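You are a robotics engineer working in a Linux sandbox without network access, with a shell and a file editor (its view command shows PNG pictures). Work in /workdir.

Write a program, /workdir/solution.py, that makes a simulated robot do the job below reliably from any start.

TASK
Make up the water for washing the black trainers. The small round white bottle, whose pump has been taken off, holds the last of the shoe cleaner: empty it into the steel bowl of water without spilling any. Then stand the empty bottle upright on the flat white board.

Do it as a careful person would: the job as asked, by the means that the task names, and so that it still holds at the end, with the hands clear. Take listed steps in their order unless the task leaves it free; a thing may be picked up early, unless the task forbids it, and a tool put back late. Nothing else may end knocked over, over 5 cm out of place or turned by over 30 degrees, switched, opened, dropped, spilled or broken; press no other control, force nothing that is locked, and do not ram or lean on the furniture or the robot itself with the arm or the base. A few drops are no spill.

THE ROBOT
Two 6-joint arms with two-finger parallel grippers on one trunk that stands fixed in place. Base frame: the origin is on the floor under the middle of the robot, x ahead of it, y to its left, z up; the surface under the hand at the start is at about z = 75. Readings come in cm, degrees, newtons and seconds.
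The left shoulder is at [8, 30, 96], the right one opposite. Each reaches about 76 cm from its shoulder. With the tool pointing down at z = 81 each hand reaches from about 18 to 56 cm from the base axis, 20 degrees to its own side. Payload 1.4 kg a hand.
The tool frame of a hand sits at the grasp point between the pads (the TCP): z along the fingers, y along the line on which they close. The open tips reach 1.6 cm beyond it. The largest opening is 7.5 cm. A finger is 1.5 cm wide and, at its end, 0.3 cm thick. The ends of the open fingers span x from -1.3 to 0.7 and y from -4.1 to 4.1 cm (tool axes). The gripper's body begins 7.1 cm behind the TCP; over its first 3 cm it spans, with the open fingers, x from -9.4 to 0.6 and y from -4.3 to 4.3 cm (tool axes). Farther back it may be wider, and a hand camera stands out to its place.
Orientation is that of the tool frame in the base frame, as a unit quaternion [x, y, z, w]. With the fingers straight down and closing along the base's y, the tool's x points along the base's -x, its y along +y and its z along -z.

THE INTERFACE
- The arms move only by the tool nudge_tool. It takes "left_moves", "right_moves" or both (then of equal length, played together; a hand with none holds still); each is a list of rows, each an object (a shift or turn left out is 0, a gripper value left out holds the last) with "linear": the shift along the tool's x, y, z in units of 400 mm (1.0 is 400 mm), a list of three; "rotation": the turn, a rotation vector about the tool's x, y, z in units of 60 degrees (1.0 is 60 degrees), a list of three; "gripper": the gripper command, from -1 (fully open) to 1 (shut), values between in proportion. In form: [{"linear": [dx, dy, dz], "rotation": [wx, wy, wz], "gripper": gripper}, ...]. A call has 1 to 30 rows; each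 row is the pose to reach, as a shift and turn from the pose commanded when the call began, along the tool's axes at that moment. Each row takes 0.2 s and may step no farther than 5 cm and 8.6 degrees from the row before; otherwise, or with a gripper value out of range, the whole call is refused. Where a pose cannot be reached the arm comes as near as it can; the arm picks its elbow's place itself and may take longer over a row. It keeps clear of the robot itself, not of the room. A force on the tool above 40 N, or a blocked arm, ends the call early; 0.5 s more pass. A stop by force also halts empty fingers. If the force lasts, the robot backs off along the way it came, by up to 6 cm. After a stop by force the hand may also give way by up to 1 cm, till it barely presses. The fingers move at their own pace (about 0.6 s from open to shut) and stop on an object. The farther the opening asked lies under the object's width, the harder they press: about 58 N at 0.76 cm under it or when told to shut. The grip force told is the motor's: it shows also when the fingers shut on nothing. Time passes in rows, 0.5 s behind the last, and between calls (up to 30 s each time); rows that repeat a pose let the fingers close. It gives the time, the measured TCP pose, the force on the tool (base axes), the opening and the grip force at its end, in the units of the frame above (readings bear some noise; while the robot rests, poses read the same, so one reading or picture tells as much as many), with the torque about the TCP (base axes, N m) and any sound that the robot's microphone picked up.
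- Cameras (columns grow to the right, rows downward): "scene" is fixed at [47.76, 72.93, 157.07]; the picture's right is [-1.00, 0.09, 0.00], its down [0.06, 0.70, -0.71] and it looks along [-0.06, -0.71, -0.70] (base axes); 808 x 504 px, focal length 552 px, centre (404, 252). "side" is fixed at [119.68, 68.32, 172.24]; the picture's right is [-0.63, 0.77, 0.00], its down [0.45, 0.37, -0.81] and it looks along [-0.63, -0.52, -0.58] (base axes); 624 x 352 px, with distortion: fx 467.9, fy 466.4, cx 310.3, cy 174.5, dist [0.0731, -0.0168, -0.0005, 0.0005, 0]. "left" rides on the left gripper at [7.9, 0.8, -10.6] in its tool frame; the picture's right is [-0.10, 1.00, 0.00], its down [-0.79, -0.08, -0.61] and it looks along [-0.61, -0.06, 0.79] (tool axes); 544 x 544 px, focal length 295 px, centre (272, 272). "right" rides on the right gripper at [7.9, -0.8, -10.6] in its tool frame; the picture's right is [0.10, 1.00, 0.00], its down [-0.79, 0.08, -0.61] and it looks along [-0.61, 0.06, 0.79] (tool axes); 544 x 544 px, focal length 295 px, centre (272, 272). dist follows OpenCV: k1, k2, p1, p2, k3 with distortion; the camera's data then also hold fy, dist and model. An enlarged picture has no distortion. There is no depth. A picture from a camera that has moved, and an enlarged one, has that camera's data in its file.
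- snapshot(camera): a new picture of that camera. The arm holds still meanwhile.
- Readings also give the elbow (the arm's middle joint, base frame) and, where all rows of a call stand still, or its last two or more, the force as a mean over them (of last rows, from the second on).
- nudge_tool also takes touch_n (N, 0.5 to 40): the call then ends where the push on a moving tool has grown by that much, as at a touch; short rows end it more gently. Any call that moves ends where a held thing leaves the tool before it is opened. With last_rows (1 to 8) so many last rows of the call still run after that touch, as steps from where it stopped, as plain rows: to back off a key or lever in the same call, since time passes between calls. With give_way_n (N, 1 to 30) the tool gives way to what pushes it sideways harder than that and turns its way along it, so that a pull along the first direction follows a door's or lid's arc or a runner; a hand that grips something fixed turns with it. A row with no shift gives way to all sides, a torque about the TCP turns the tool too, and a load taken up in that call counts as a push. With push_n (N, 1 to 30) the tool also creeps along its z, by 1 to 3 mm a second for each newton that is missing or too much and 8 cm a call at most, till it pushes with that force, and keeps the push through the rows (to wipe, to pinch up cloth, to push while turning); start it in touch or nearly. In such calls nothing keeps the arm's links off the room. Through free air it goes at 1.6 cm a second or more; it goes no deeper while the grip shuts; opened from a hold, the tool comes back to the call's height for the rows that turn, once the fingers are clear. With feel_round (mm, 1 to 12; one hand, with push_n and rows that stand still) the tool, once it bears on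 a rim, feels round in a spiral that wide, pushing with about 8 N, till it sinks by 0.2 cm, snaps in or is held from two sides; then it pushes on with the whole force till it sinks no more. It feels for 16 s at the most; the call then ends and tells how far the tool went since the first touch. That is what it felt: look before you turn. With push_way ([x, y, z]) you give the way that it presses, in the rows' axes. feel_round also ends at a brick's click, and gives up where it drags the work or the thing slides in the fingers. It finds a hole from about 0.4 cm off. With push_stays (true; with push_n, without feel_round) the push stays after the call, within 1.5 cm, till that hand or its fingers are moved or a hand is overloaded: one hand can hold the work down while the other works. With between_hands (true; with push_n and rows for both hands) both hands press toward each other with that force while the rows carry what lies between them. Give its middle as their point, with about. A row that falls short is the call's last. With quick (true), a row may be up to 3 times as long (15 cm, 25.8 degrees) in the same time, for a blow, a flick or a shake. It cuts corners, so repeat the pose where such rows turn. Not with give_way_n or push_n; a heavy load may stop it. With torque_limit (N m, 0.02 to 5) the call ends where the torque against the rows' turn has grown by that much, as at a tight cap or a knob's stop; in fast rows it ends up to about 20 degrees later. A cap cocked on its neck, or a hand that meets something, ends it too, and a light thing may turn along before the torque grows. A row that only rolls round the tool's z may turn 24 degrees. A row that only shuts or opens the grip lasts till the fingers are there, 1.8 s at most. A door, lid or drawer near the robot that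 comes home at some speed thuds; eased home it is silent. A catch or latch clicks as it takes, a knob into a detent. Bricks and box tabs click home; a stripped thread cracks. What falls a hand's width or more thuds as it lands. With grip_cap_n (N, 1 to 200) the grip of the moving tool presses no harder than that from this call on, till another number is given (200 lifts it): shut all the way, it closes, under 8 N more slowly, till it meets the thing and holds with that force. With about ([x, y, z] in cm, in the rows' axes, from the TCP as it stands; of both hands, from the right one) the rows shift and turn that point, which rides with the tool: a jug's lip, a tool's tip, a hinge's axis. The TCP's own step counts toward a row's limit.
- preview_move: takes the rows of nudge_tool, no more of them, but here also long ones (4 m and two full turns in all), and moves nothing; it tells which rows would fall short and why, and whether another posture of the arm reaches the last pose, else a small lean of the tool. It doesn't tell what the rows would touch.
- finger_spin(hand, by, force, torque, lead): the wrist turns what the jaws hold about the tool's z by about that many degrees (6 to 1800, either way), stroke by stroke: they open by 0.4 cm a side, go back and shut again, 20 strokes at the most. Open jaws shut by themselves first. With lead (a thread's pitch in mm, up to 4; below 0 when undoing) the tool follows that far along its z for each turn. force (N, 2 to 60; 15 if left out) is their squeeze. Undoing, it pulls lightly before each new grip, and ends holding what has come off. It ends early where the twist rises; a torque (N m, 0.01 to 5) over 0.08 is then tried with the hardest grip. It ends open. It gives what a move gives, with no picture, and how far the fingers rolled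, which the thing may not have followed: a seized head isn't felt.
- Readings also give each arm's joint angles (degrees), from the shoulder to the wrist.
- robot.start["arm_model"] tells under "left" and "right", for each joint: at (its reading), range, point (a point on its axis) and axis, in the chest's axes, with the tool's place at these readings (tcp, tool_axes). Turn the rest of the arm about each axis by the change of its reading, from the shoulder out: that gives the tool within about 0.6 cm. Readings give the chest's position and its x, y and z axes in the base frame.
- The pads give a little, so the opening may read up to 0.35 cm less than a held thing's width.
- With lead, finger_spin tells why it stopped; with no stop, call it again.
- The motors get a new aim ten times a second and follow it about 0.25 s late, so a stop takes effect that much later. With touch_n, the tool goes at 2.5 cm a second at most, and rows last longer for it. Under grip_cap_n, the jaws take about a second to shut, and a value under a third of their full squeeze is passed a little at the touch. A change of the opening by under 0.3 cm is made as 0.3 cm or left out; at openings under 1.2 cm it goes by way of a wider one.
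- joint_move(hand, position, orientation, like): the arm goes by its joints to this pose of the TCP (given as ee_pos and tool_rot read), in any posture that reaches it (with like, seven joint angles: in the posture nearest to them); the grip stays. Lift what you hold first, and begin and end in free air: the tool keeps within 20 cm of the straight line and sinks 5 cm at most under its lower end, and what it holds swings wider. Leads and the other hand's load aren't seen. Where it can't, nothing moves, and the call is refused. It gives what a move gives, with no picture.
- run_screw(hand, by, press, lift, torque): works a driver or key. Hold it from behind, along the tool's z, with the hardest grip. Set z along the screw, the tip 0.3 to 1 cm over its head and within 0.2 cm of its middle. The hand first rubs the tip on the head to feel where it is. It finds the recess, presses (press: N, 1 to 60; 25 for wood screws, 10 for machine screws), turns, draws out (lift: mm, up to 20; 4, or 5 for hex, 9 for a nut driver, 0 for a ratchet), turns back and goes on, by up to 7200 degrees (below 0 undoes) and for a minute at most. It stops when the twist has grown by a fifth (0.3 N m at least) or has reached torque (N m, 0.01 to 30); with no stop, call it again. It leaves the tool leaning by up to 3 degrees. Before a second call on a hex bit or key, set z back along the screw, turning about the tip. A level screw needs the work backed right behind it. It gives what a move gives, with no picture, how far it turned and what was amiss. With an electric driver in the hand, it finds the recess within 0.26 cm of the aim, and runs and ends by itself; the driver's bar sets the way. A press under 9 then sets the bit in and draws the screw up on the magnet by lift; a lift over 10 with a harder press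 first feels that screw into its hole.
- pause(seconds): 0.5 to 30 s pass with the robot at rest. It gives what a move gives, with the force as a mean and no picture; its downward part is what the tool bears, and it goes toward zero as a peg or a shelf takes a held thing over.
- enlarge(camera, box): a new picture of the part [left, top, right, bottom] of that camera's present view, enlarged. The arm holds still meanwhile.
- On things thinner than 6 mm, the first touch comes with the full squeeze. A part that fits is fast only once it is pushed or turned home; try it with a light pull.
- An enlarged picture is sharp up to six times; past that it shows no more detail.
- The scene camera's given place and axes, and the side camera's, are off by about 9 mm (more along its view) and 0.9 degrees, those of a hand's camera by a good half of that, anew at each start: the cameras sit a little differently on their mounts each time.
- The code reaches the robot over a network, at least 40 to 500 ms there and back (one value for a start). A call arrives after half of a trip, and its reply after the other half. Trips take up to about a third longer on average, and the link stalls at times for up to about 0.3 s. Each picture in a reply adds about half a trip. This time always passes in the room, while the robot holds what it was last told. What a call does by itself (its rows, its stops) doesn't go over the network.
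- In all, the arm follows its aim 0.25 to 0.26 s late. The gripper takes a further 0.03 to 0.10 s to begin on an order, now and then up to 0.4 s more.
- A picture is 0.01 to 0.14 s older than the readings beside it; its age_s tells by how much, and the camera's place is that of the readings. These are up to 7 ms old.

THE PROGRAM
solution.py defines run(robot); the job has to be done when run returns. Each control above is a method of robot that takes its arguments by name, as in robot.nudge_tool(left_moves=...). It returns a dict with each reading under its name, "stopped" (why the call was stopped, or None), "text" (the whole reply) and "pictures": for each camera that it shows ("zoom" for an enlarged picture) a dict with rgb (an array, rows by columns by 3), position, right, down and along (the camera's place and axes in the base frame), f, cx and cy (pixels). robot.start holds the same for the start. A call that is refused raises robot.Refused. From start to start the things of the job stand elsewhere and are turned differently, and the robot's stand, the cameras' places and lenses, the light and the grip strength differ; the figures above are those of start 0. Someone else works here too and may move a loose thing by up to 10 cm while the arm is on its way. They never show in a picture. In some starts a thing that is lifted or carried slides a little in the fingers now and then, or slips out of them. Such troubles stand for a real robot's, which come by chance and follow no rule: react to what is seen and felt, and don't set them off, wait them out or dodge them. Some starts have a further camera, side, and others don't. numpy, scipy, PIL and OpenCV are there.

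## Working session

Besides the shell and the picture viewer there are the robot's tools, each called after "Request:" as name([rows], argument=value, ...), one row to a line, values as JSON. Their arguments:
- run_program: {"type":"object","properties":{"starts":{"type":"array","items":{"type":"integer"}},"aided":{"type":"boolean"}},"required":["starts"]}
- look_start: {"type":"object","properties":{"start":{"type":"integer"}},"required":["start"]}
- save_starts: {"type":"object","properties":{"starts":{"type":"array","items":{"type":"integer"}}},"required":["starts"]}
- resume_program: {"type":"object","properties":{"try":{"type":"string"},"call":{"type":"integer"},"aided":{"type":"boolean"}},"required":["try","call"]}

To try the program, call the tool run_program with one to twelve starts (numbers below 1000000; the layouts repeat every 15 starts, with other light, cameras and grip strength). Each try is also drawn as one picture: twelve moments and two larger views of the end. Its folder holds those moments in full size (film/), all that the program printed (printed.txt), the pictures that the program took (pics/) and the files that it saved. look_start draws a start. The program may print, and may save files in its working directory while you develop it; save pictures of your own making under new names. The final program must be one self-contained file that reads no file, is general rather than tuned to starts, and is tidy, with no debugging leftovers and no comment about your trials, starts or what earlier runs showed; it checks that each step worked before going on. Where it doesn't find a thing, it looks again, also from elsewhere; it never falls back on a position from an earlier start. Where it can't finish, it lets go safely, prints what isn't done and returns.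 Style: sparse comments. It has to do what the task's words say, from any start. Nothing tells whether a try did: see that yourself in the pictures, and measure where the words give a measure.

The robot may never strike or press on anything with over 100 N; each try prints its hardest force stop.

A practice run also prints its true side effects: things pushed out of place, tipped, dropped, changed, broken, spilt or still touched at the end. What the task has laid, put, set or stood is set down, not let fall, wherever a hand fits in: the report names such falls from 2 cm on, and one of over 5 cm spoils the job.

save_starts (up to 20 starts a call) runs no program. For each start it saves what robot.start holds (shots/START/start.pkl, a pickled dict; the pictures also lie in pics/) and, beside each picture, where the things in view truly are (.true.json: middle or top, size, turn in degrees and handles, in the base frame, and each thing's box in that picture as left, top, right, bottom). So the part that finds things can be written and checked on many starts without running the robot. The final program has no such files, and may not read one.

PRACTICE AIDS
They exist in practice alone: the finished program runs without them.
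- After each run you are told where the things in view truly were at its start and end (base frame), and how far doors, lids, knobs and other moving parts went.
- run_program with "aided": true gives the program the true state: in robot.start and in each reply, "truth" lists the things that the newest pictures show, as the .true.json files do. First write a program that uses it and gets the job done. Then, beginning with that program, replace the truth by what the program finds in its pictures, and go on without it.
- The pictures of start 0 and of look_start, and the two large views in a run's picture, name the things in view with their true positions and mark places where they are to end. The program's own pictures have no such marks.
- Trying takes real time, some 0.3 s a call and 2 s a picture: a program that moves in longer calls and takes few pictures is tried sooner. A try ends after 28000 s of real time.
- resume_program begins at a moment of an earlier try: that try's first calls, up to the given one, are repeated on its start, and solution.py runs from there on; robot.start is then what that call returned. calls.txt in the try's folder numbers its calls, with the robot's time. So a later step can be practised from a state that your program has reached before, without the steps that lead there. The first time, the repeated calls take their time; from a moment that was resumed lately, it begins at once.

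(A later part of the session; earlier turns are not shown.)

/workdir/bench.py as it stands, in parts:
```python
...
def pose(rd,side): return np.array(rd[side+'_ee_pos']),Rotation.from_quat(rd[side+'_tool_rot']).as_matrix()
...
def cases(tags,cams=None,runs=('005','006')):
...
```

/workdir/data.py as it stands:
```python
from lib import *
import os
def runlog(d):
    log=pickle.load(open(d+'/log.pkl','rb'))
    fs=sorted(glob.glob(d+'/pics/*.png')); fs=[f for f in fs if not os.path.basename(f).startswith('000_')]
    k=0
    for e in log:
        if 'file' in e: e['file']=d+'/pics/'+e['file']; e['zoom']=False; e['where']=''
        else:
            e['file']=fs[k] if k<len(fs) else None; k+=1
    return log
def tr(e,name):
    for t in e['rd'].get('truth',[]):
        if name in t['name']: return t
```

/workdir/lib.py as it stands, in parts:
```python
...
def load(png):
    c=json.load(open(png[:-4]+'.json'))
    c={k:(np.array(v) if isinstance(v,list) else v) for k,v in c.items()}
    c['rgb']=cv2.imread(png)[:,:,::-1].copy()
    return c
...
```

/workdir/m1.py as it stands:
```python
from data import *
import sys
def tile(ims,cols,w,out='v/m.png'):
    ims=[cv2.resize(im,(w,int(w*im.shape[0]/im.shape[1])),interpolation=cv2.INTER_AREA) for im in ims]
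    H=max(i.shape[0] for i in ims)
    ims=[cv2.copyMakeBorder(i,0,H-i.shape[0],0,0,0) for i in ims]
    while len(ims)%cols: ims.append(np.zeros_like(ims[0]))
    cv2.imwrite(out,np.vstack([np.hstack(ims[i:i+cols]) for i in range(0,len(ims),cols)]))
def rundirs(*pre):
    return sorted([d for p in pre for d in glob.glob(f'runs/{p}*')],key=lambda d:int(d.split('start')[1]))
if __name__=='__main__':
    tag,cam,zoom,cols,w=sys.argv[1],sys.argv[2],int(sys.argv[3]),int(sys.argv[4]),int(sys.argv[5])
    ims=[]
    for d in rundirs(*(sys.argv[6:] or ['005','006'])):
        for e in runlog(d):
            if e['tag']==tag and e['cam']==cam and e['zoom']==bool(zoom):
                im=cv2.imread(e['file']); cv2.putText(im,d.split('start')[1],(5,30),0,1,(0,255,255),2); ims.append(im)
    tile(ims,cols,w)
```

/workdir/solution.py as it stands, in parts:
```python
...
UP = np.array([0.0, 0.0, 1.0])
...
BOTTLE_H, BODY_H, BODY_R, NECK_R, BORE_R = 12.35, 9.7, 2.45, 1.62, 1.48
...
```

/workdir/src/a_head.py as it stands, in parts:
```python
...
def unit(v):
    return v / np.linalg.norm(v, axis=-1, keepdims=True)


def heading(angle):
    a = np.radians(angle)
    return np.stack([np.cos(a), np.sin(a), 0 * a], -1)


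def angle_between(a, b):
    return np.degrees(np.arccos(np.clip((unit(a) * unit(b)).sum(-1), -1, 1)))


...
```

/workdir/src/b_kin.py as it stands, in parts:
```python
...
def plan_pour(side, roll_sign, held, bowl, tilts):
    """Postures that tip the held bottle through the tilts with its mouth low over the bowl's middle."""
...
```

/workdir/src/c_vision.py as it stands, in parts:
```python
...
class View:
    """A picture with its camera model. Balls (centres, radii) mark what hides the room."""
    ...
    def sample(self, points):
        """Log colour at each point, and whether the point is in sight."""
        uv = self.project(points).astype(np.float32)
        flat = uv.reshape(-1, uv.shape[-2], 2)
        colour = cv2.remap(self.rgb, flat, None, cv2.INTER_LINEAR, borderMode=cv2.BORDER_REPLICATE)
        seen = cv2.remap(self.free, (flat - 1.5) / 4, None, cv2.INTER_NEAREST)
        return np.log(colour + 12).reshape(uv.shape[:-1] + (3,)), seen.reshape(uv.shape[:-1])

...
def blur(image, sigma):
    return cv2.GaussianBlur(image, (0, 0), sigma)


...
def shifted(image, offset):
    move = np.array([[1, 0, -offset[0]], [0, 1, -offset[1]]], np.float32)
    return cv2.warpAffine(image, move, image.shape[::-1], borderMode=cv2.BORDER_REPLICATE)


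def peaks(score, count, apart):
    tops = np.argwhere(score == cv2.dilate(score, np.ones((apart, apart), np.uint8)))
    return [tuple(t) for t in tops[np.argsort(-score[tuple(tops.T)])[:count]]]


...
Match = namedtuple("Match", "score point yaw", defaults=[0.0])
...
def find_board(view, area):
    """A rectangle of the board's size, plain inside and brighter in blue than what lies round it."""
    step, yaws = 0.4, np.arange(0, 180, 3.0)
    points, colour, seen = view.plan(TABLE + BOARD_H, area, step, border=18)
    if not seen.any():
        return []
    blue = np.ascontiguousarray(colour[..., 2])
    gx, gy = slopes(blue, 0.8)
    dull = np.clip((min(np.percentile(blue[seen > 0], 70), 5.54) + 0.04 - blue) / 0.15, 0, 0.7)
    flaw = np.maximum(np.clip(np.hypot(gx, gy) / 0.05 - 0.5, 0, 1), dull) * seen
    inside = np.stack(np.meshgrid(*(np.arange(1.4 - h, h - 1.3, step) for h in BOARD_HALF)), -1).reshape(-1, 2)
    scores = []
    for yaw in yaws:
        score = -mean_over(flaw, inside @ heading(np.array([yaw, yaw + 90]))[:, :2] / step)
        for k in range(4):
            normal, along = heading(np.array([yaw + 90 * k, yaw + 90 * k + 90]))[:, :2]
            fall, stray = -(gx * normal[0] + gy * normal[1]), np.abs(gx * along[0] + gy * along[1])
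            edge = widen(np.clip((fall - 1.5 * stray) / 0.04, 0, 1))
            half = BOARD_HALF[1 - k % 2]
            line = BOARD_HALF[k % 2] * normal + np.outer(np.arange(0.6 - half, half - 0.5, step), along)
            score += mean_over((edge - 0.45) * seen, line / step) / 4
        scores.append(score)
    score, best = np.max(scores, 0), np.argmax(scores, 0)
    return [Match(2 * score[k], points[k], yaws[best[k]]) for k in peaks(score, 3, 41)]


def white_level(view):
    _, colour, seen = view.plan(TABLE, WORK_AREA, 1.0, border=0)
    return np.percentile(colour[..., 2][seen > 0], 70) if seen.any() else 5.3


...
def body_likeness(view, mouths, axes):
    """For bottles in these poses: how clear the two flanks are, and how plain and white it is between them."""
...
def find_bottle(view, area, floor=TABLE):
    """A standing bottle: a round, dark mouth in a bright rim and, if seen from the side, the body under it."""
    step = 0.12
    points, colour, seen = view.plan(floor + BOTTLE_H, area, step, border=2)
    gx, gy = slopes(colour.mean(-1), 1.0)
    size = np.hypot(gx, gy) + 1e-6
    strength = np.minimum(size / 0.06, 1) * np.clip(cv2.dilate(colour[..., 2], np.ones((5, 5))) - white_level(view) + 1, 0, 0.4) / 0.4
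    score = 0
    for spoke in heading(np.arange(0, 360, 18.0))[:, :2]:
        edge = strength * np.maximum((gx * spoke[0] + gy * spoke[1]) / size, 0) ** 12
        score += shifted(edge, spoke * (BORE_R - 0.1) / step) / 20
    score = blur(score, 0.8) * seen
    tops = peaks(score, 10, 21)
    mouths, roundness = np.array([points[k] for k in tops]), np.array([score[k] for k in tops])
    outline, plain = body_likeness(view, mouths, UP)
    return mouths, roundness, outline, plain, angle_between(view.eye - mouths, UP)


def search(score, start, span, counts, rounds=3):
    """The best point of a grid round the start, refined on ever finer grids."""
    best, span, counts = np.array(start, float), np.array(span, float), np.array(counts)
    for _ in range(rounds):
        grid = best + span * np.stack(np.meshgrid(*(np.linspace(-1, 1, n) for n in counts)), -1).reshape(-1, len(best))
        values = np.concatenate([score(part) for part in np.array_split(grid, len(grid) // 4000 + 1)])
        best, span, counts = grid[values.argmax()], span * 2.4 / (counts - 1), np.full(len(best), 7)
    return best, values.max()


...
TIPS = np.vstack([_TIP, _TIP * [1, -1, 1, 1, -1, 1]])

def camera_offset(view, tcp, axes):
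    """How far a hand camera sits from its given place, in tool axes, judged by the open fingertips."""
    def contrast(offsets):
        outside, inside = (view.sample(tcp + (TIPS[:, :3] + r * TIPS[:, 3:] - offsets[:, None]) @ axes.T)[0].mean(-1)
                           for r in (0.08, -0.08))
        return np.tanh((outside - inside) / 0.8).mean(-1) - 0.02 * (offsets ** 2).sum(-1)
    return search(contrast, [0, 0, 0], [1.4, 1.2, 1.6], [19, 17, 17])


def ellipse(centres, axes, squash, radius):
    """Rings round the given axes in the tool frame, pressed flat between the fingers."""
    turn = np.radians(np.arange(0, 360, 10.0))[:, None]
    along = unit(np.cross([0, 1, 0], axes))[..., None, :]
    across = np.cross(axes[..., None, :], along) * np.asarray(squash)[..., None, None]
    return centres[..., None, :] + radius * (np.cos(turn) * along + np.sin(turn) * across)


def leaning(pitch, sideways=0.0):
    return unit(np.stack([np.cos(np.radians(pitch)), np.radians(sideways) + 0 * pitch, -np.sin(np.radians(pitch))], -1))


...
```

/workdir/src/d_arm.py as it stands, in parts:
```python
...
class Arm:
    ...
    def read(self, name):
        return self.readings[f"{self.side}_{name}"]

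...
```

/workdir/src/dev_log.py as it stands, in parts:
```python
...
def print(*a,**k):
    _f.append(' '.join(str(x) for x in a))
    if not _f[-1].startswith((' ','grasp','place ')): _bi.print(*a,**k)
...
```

View /workdir/v/m.png

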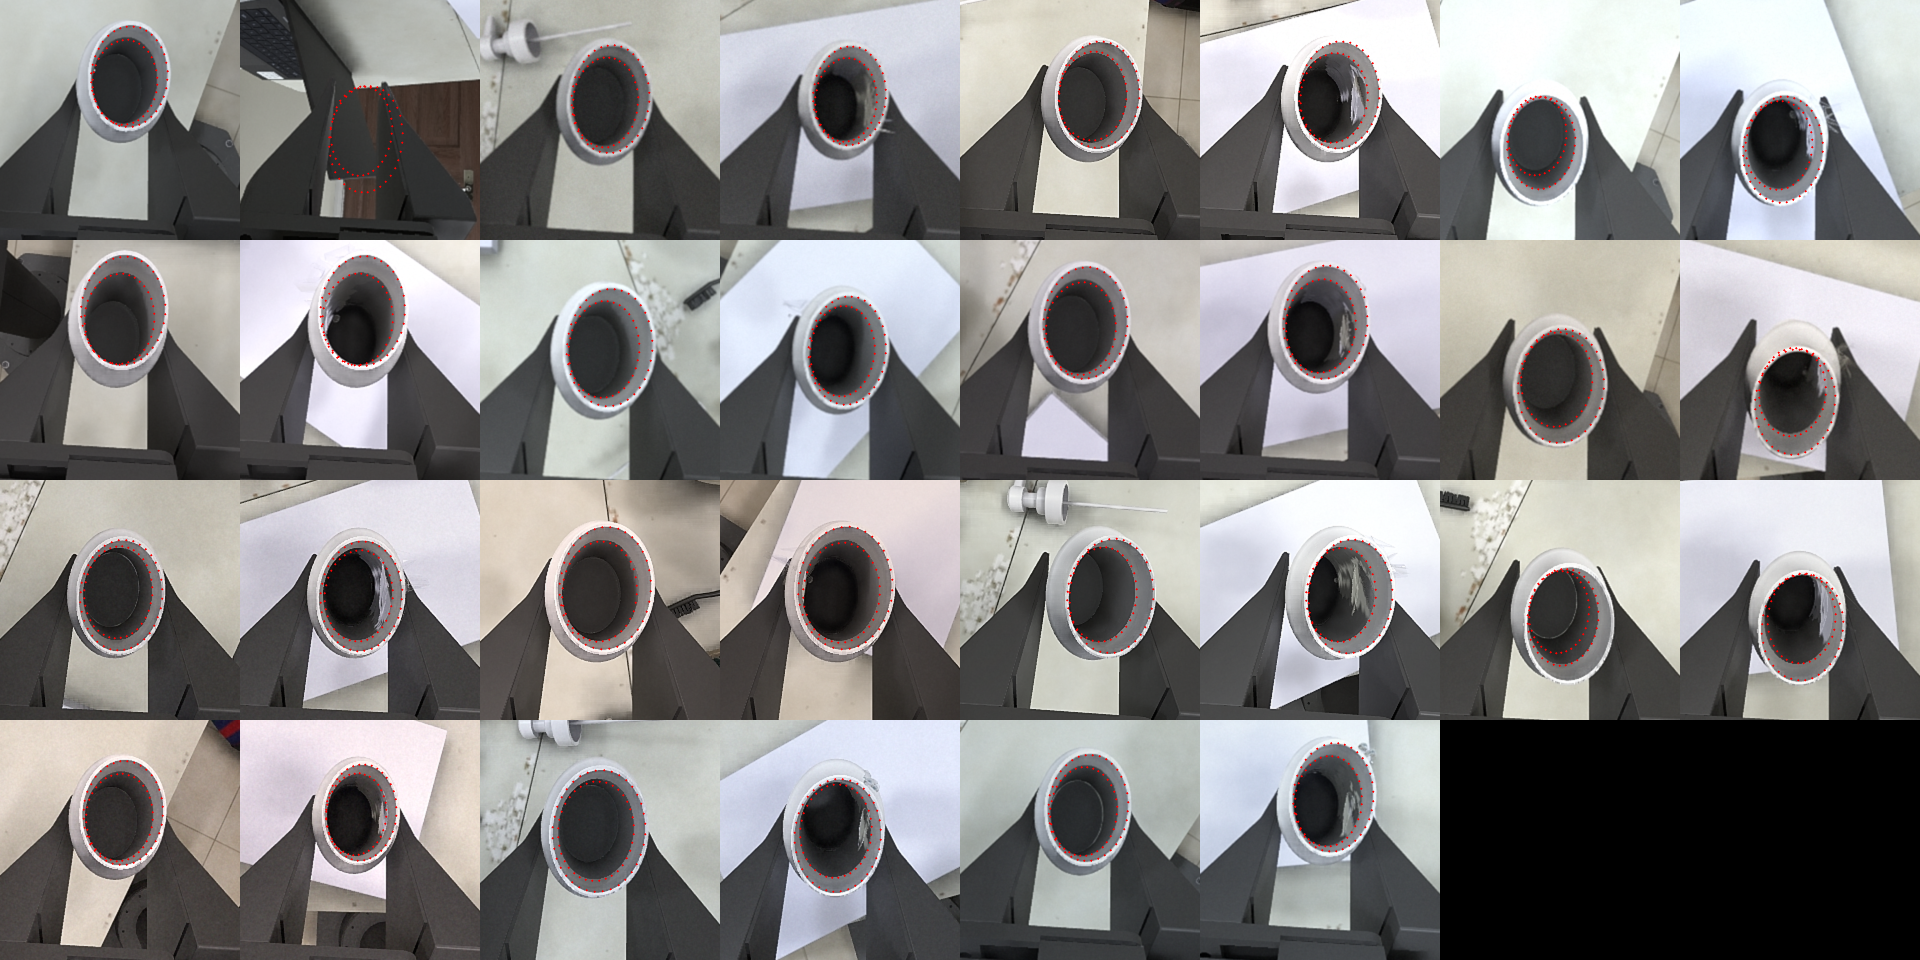

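```bash
cd /workdir && python - <<'E'
import re,glob
from m1 import rundirs
for d in rundirs('005','006')[1:]:
    L=open(d+'/trace.txt').read().split('\n'); k=[i for i,l in enumerate(L) if ' low ' in l][0]
    row=[]
    for l in [L[k-1]]+L[k+1:k+8]:
        m=re.search(r'p=\[.*?, .*?, (.*?)\] F=\[.*?, .*?, (.*?)\].*B=\[.*?, .*?, (.*?)\] tilt (\d+)',l)
        if m: row.append(f"{float(m[1]):.2f}/{float(m[3])-83.4:.1f}/{m[4]}")
    print(d[-7:],' '.join(row))
E
cat > t9.py <<'E'
from bench import *
u=leaning(54.)
for bowl in([63.7,-4.4],[73.7,-9.4],[73.7,.6],[80,5],[58,-12],[70,8]):
  for sg in(-1,1):
    t0=time.time(); path,tilt,miss,h,room=plan_pour('right',sg,(4.55*u,u),np.array(bowl),np.arange(55,144,8))
    print(bowl,sg,'tilt',tilt[[0,4,-2,-1]].round(),'miss',miss[[0,4,6,-2,-1]].round(1),'h',h[[0,4,6,-2,-1]].round(),'room %.1f'%room.min(),'%.1fs'%(time.time()-t0))
E
python t9.py
```

```text
_start1 86.96/1.0/3 86.34/0.4/2 85.97/0.0/2 85.93/0.0/2 85.88/0.0/2 85.85/0.0/2 85.84/0.0/2 83.69/0.0/0
_start2 86.82/1.5/2 86.43/1.1/2 86.07/0.7/2 85.49/0.1/2 85.37/0.0/2 85.30/0.0/1 85.27/0.0/1 84.53/0.0/0
_start3 87.73/2.5/0 87.17/2.0/0 86.58/1.3/0 86.12/0.9/0 85.64/0.4/0 85.21/0.0/0 85.16/0.0/0 84.68/0.0/0
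[63.7, -4.4] -1 tilt [ 55.  87. 135. 143.] miss [0.1 0.  0.  0.  0. ] h [96. 91. 92. 97. 97.] room 2.8 0.1s
[63.7, -4.4] 1 tilt [ 55.  87. 135. 143.] miss [0.1 0.  0.  0.  0. ] h [96. 91. 92. 97. 97.] room 2.8 0.1s
[73.7, -9.4] -1 tilt [ 55.  87. 135. 143.] miss [0.1 0.  0.1 0.1 0. ] h [96. 92. 92. 97. 97.] room 2.8 0.1s
[73.7, -9.4] 1 tilt [ 55.  87. 135. 143.] miss [0.1 0.  0.1 0.1 0. ] h [96. 92. 92. 97. 97.] room 2.8 0.1s
[73.7, 0.6] -1 tilt [ 57.  87. 135. 143.] miss [2.6 0.7 0.7 0.5 0.5] h [96. 94. 93. 97. 97.] room 2.8 0.1s
[73.7, 0.6] 1 tilt [ 57.  87. 135. 143.] miss [2.6 0.7 0.7 0.5 0.5] h [96. 94. 93. 97. 97.] room 2.8 0.1s
[80, 5] -1 tilt [ 60.  87. 135. 143.] miss [9.1 7.1 7.2 7.7 7.8] h [96. 94. 95. 96. 97.] room 2.7 0.1s
[80, 5] 1 tilt [ 60.  87. 135. 143.] miss [9.1 7.1 7.2 7.7 7.8] h [96. 95. 95. 96. 97.] room 2.7 0.1s
[58, -12] -1 tilt [ 55.  87. 135. 142.] miss [0.1 0.  0.  0.  0.1] h [96. 91. 92. 97. 98.] room 2.8 0.1s
[58, -12] 1 tilt [ 55.  87. 135. 142.] miss [0.1 0.  0.  0.  0.1] h [96. 91. 92. 97. 98.] room 2.8 0.1s
[70, 8] -1 tilt [ 57.  87. 135. 143.] miss [2.7 0.7 0.7 0.6 0.6] h [96. 94. 93. 97. 97.] room 2.8 0.1s
[70, 8] 1 tilt [ 57.  87. 135. 143.] miss [2.7 0.7 0.7 0.6 0.6] h [96. 94. 93. 97. 97.] room 2.8 0.1sTraceback (most recent call last):
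  File "<stdin>", line 4, in <module>
FileNotFoundError: [Errno 2] No such file or directory: 'runs/005_start4/trace.txt'
```

```bash
cd /workdir && python - <<'E'
s=open('src/c_vision.py').read()
a=s.index('    strength = np.minimum(size / 0.06'); b=s.index('def search(')
s=s[:a]+'''    bright = cv2.dilate(colour[..., 2], np.ones((5, 5))) - white_level(view)
    strength = np.minimum(size / 0.06, 1) * np.clip(2.5 + bright / 0.4, 0, 1)
    score = 0
    for spoke in heading(np.arange(0, 360, 18.0))[:, :2]:
        edge = strength * np.maximum((gx * spoke[0] + gy * spoke[1]) / size, 0) ** 12
        score += shifted(edge, spoke * (BORE_R - 0.1) / step) / 20
    score = blur(score, 0.8) * seen
    tops = tuple(np.transpose(peaks(score, 10, 21)))
    outline, plain = body_likeness(view, points[tops], UP)
    from_side = np.clip(angle_between(view.eye - points[tops], UP) / 20 - 1.3, 0, 1)
    return list(map(Match, 3 * (score[tops] - 0.6) + from_side * (outline + plain - 1.5), points[tops]))


def agree(sightings):
    """The match that the views bear out best. Each view gives its matches and how far off it may be."""
    best = Match(0.0, None)
    for matches, doubt in sightings:
        for anchor in matches:
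            group = []
            for others, other_doubt in sightings:
                gate = 2.5 * np.hypot(doubt, other_doubt)
                near = [m for m in others if m.score > 0 and np.linalg.norm(m.point - anchor.point) < gate]
                if near:
                    group.append((max(near, key=lambda m: m.score), other_doubt))
            total = sum(m.score for m, _ in group)
            if total > best.score:
                point = np.average([m.point for m, _ in group], 0, [m.score / d ** 2 for m, d in group])
                best = Match(total, point, max((m for m, _ in group), key=lambda m: m.score).yaw)
    return best


'''+s[b:]
a=s.index('def ellipse(')
s=s[:a]+'''def ring(centres, axes, squash, radius):
    """Rings round the given axes in the tool frame, pressed oval between the fingers."""
    turn = np.radians(np.arange(0, 360, 10.0))[:, None]
    squash = np.asarray(squash)[..., None, None]
    along = unit(np.cross([0, 1, 0], axes))[..., None, :]
    across = np.cross(axes[..., None, :], along)
    return centres[..., None, :] + radius * (np.cos(turn) * along / squash ** 0.6 + np.sin(turn) * across * squash)


def bottle_axis(pitch):
    """In the tool frame, the axis of a bottle that stands upright when the fingers slant down by this pitch."""
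    a = np.radians(pitch)
    return np.stack([np.cos(a), 0 * a, -np.sin(a)], -1)


def look_into(view, held, width):
    """Fit the held bottle's rim and the throat under it. Gives the fit's quality, the pose and the shades inside."""
    def grey(points):
        return view.sample(view.tcp + points @ view.tool.T)[0].mean(-1)

    def rim(p):
        bright, dark = (np.exp(grey(ring(mouth + p[:, :3] @ frame, axis, p[:, 3], r))) for r in (1.55, 1.38))
        return np.tanh((bright - dark) / 100).mean(-1)

    def throat(p):
        axes = bottle_axis(p[:, 0])
        wall, depth = (grey(ring(mouth - 1.6 * axes, axes, squash, r)) for r in (1.55, 1.4))
        return np.clip((wall - depth) / 0.3, -0.3, 1).mean(-1) - ((p[:, 0] - pitch) / 80) ** 2

    mouth, axis = held
    frame = np.array([np.cross([0, 1, 0], axis), [0, 1, 0], axis])
    squash = min(width / (2 * BODY_R) + 0.1, 1)
    p, quality = search(rim, [0, 0, 0, squash], [2.2, 0.5, 2.1, 0.02], [45, 11, 15, 2], rounds=4)
    mouth, squash, pitch = mouth + p[:3] @ frame, p[3], np.degrees(np.arctan2(-axis[2], axis[0]))
    axis = bottle_axis(search(throat, [pitch], [24], [49])[0][0])
    inside = np.exp([grey(ring(mouth[None], axis, squash, r)) for r in np.arange(0.1, 1.3, 0.1)]) - 12
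    edge = np.exp(np.median(grey(ring(mouth[None], axis, squash, 1.55)))) - 12
    return quality, (mouth, axis), np.percentile(inside, [5, 30]) / edge
'''
s=s.replace('''def camera_offset(view, tcp, axes):''','''def camera_offset(view):''').replace('''        outside, inside = (view.sample(tcp + (TIPS[:, :3] + r * TIPS[:, 3:] - offsets[:, None]) @ axes.T)[0].mean(-1)
                           for r in (0.08, -0.08))
''','''        sides = (TIPS[:, :3] + r * TIPS[:, 3:] - offsets[:, None] for r in (0.08, -0.08))
        outside, inside = (view.sample(view.tcp + points @ view.tool.T)[0].mean(-1) for points in sides)
''')
s=s.replace("Match(2 * score[k], points[k], yaws[best[k]])","Match(2 * score[k] - 0.15, points[k], yaws[best[k]])")
open('src/c_vision.py','w').write(s)
E
cat > t8.py <<'E'
from bench import *
off=pickle.load(open('off.pkl','rb'))
for e in cases(['lifted','prepour','drained','preplace'],['right']):
    v=View(e['pic']); v.tcp,v.tool=pose(e['rd'],'right'); n=e['name'][:2]; v.eye+=v.tool@off[n]; u=bottle_axis(54.); t0=time.time()
    q,(m,ax),dk=look_into(v,(4.55*u,u),e['rd']['right_width'])
    print(n if e['tag']=='lifted' else '',f"q{q:.2f} {m@ax:.1f} {np.cross(ax,m)[1]:4.1f} {np.degrees(np.arctan2(-ax[2],ax[0])):.0f} {(dk*100).round()}",end='\n' if e['tag']=='preplace' else ' |')
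print(time.time()-t0)
E
python t8.py
```

```text
 0 q0.82 4.8 -1.1 53 [17. 18.] | q0.72 4.8 -1.1 54 [21. 24.] | q0.44 3.5 -1.0 51 [12. 18.] | q0.19 5.9  0.9 57 [71. 85.]
 1 q0.75 4.2 -0.3 53 [18. 20.] | q0.70 4.2 -0.2 53 [21. 23.] | q0.44 2.5  0.2 44 [14. 21.] | q0.78 3.4 -0.3 51 [ 6. 10.]
 2 q0.86 4.4  0.1 53 [16. 20.] | q0.76 4.4  0.1 54 [20. 22.] | q0.51 2.7  0.4 49 [13. 21.] | q0.84 4.3  0.1 53 [ 6. 11.]
 3 q0.77 3.8  0.7 51 [20. 23.] | q0.72 3.9  0.7 52 [14. 24.] | q0.48 2.4  0.5 57 [12. 19.] | q0.81 3.9  0.8 50 [ 7. 11.]
 4 q0.85 6.1 -0.1 50 [14. 18.] | q0.81 6.1 -0.4 52 [14. 21.] | q0.51 4.4 -0.2 51 [13. 20.] | q0.84 6.2 -0.0 49 [ 5. 10.]
 5 q0.81 4.8  0.2 49 [17. 19.] | q0.75 4.8  0.1 51 [ 7. 19.] | q0.48 2.9  0.3 48 [11. 19.] | q0.80 4.0  0.0 52 [5. 9.]
 6 q0.80 4.7 -0.4 54 [16. 18.] | q0.74 4.8 -0.4 54 [21. 24.] | q0.46 3.1 -0.4 54 [13. 21.] | q0.82 4.8 -0.3 52 [6. 9.]
 7 q0.76 4.5  0.9 52 [16. 21.] | q0.59 2.8  0.7 56 [22. 36.] | q0.43 2.7  0.7 57 [10. 17.] | q0.71 3.8  1.2 56 [ 7. 14.]
 8 q0.76 4.7  0.2 54 [17. 18.] | q0.72 4.7  0.3 54 [16. 21.] | q0.48 3.0 -0.1 59 [12. 18.] | q0.78 4.7  0.3 53 [6. 9.]
 9 q0.80 4.7  0.2 48 [15. 18.] | q0.74 4.7 -0.1 52 [ 5. 17.] | q0.49 2.8  0.6 40 [12. 19.] | q0.76 4.8  0.1 49 [5. 9.]
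10 q0.84 4.7  0.3 53 [14. 19.] | q0.81 4.6  0.3 53 [17. 21.] | q0.53 3.1 -0.0 59 [12. 28.] | q0.87 4.7  0.3 53 [ 7. 20.]
11 q0.82 4.8  0.9 53 [13. 19.] | q0.63 3.4  0.7 54 [30. 37.] | q0.44 3.2  0.6 57 [11. 16.] | q0.81 4.4  1.0 53 [5. 9.]
12 q0.86 4.4 -0.5 54 [16. 18.] | q0.79 4.1 -0.4 54 [18. 20.] | q0.50 2.4 -0.0 46 [14. 21.] | q0.85 3.4 -0.3 51 [6. 9.]
13 q0.76 5.0 -0.4 54 [17. 19.] | q0.71 4.3 -0.4 55 [10. 22.] | q0.50 2.3 -0.8 65 [11. 18.] | q0.79 4.1 -0.4 57 [ 6. 10.]
14 q0.79 4.9 -0.3 54 [18. 19.] | q0.74 4.9 -0.1 53 [17. 23.] | q0.45 3.4 -0.2 47 [12. 18.] | q0.83 5.0 -0.6 54 [ 7. 12.]
0.18742680549621582
```

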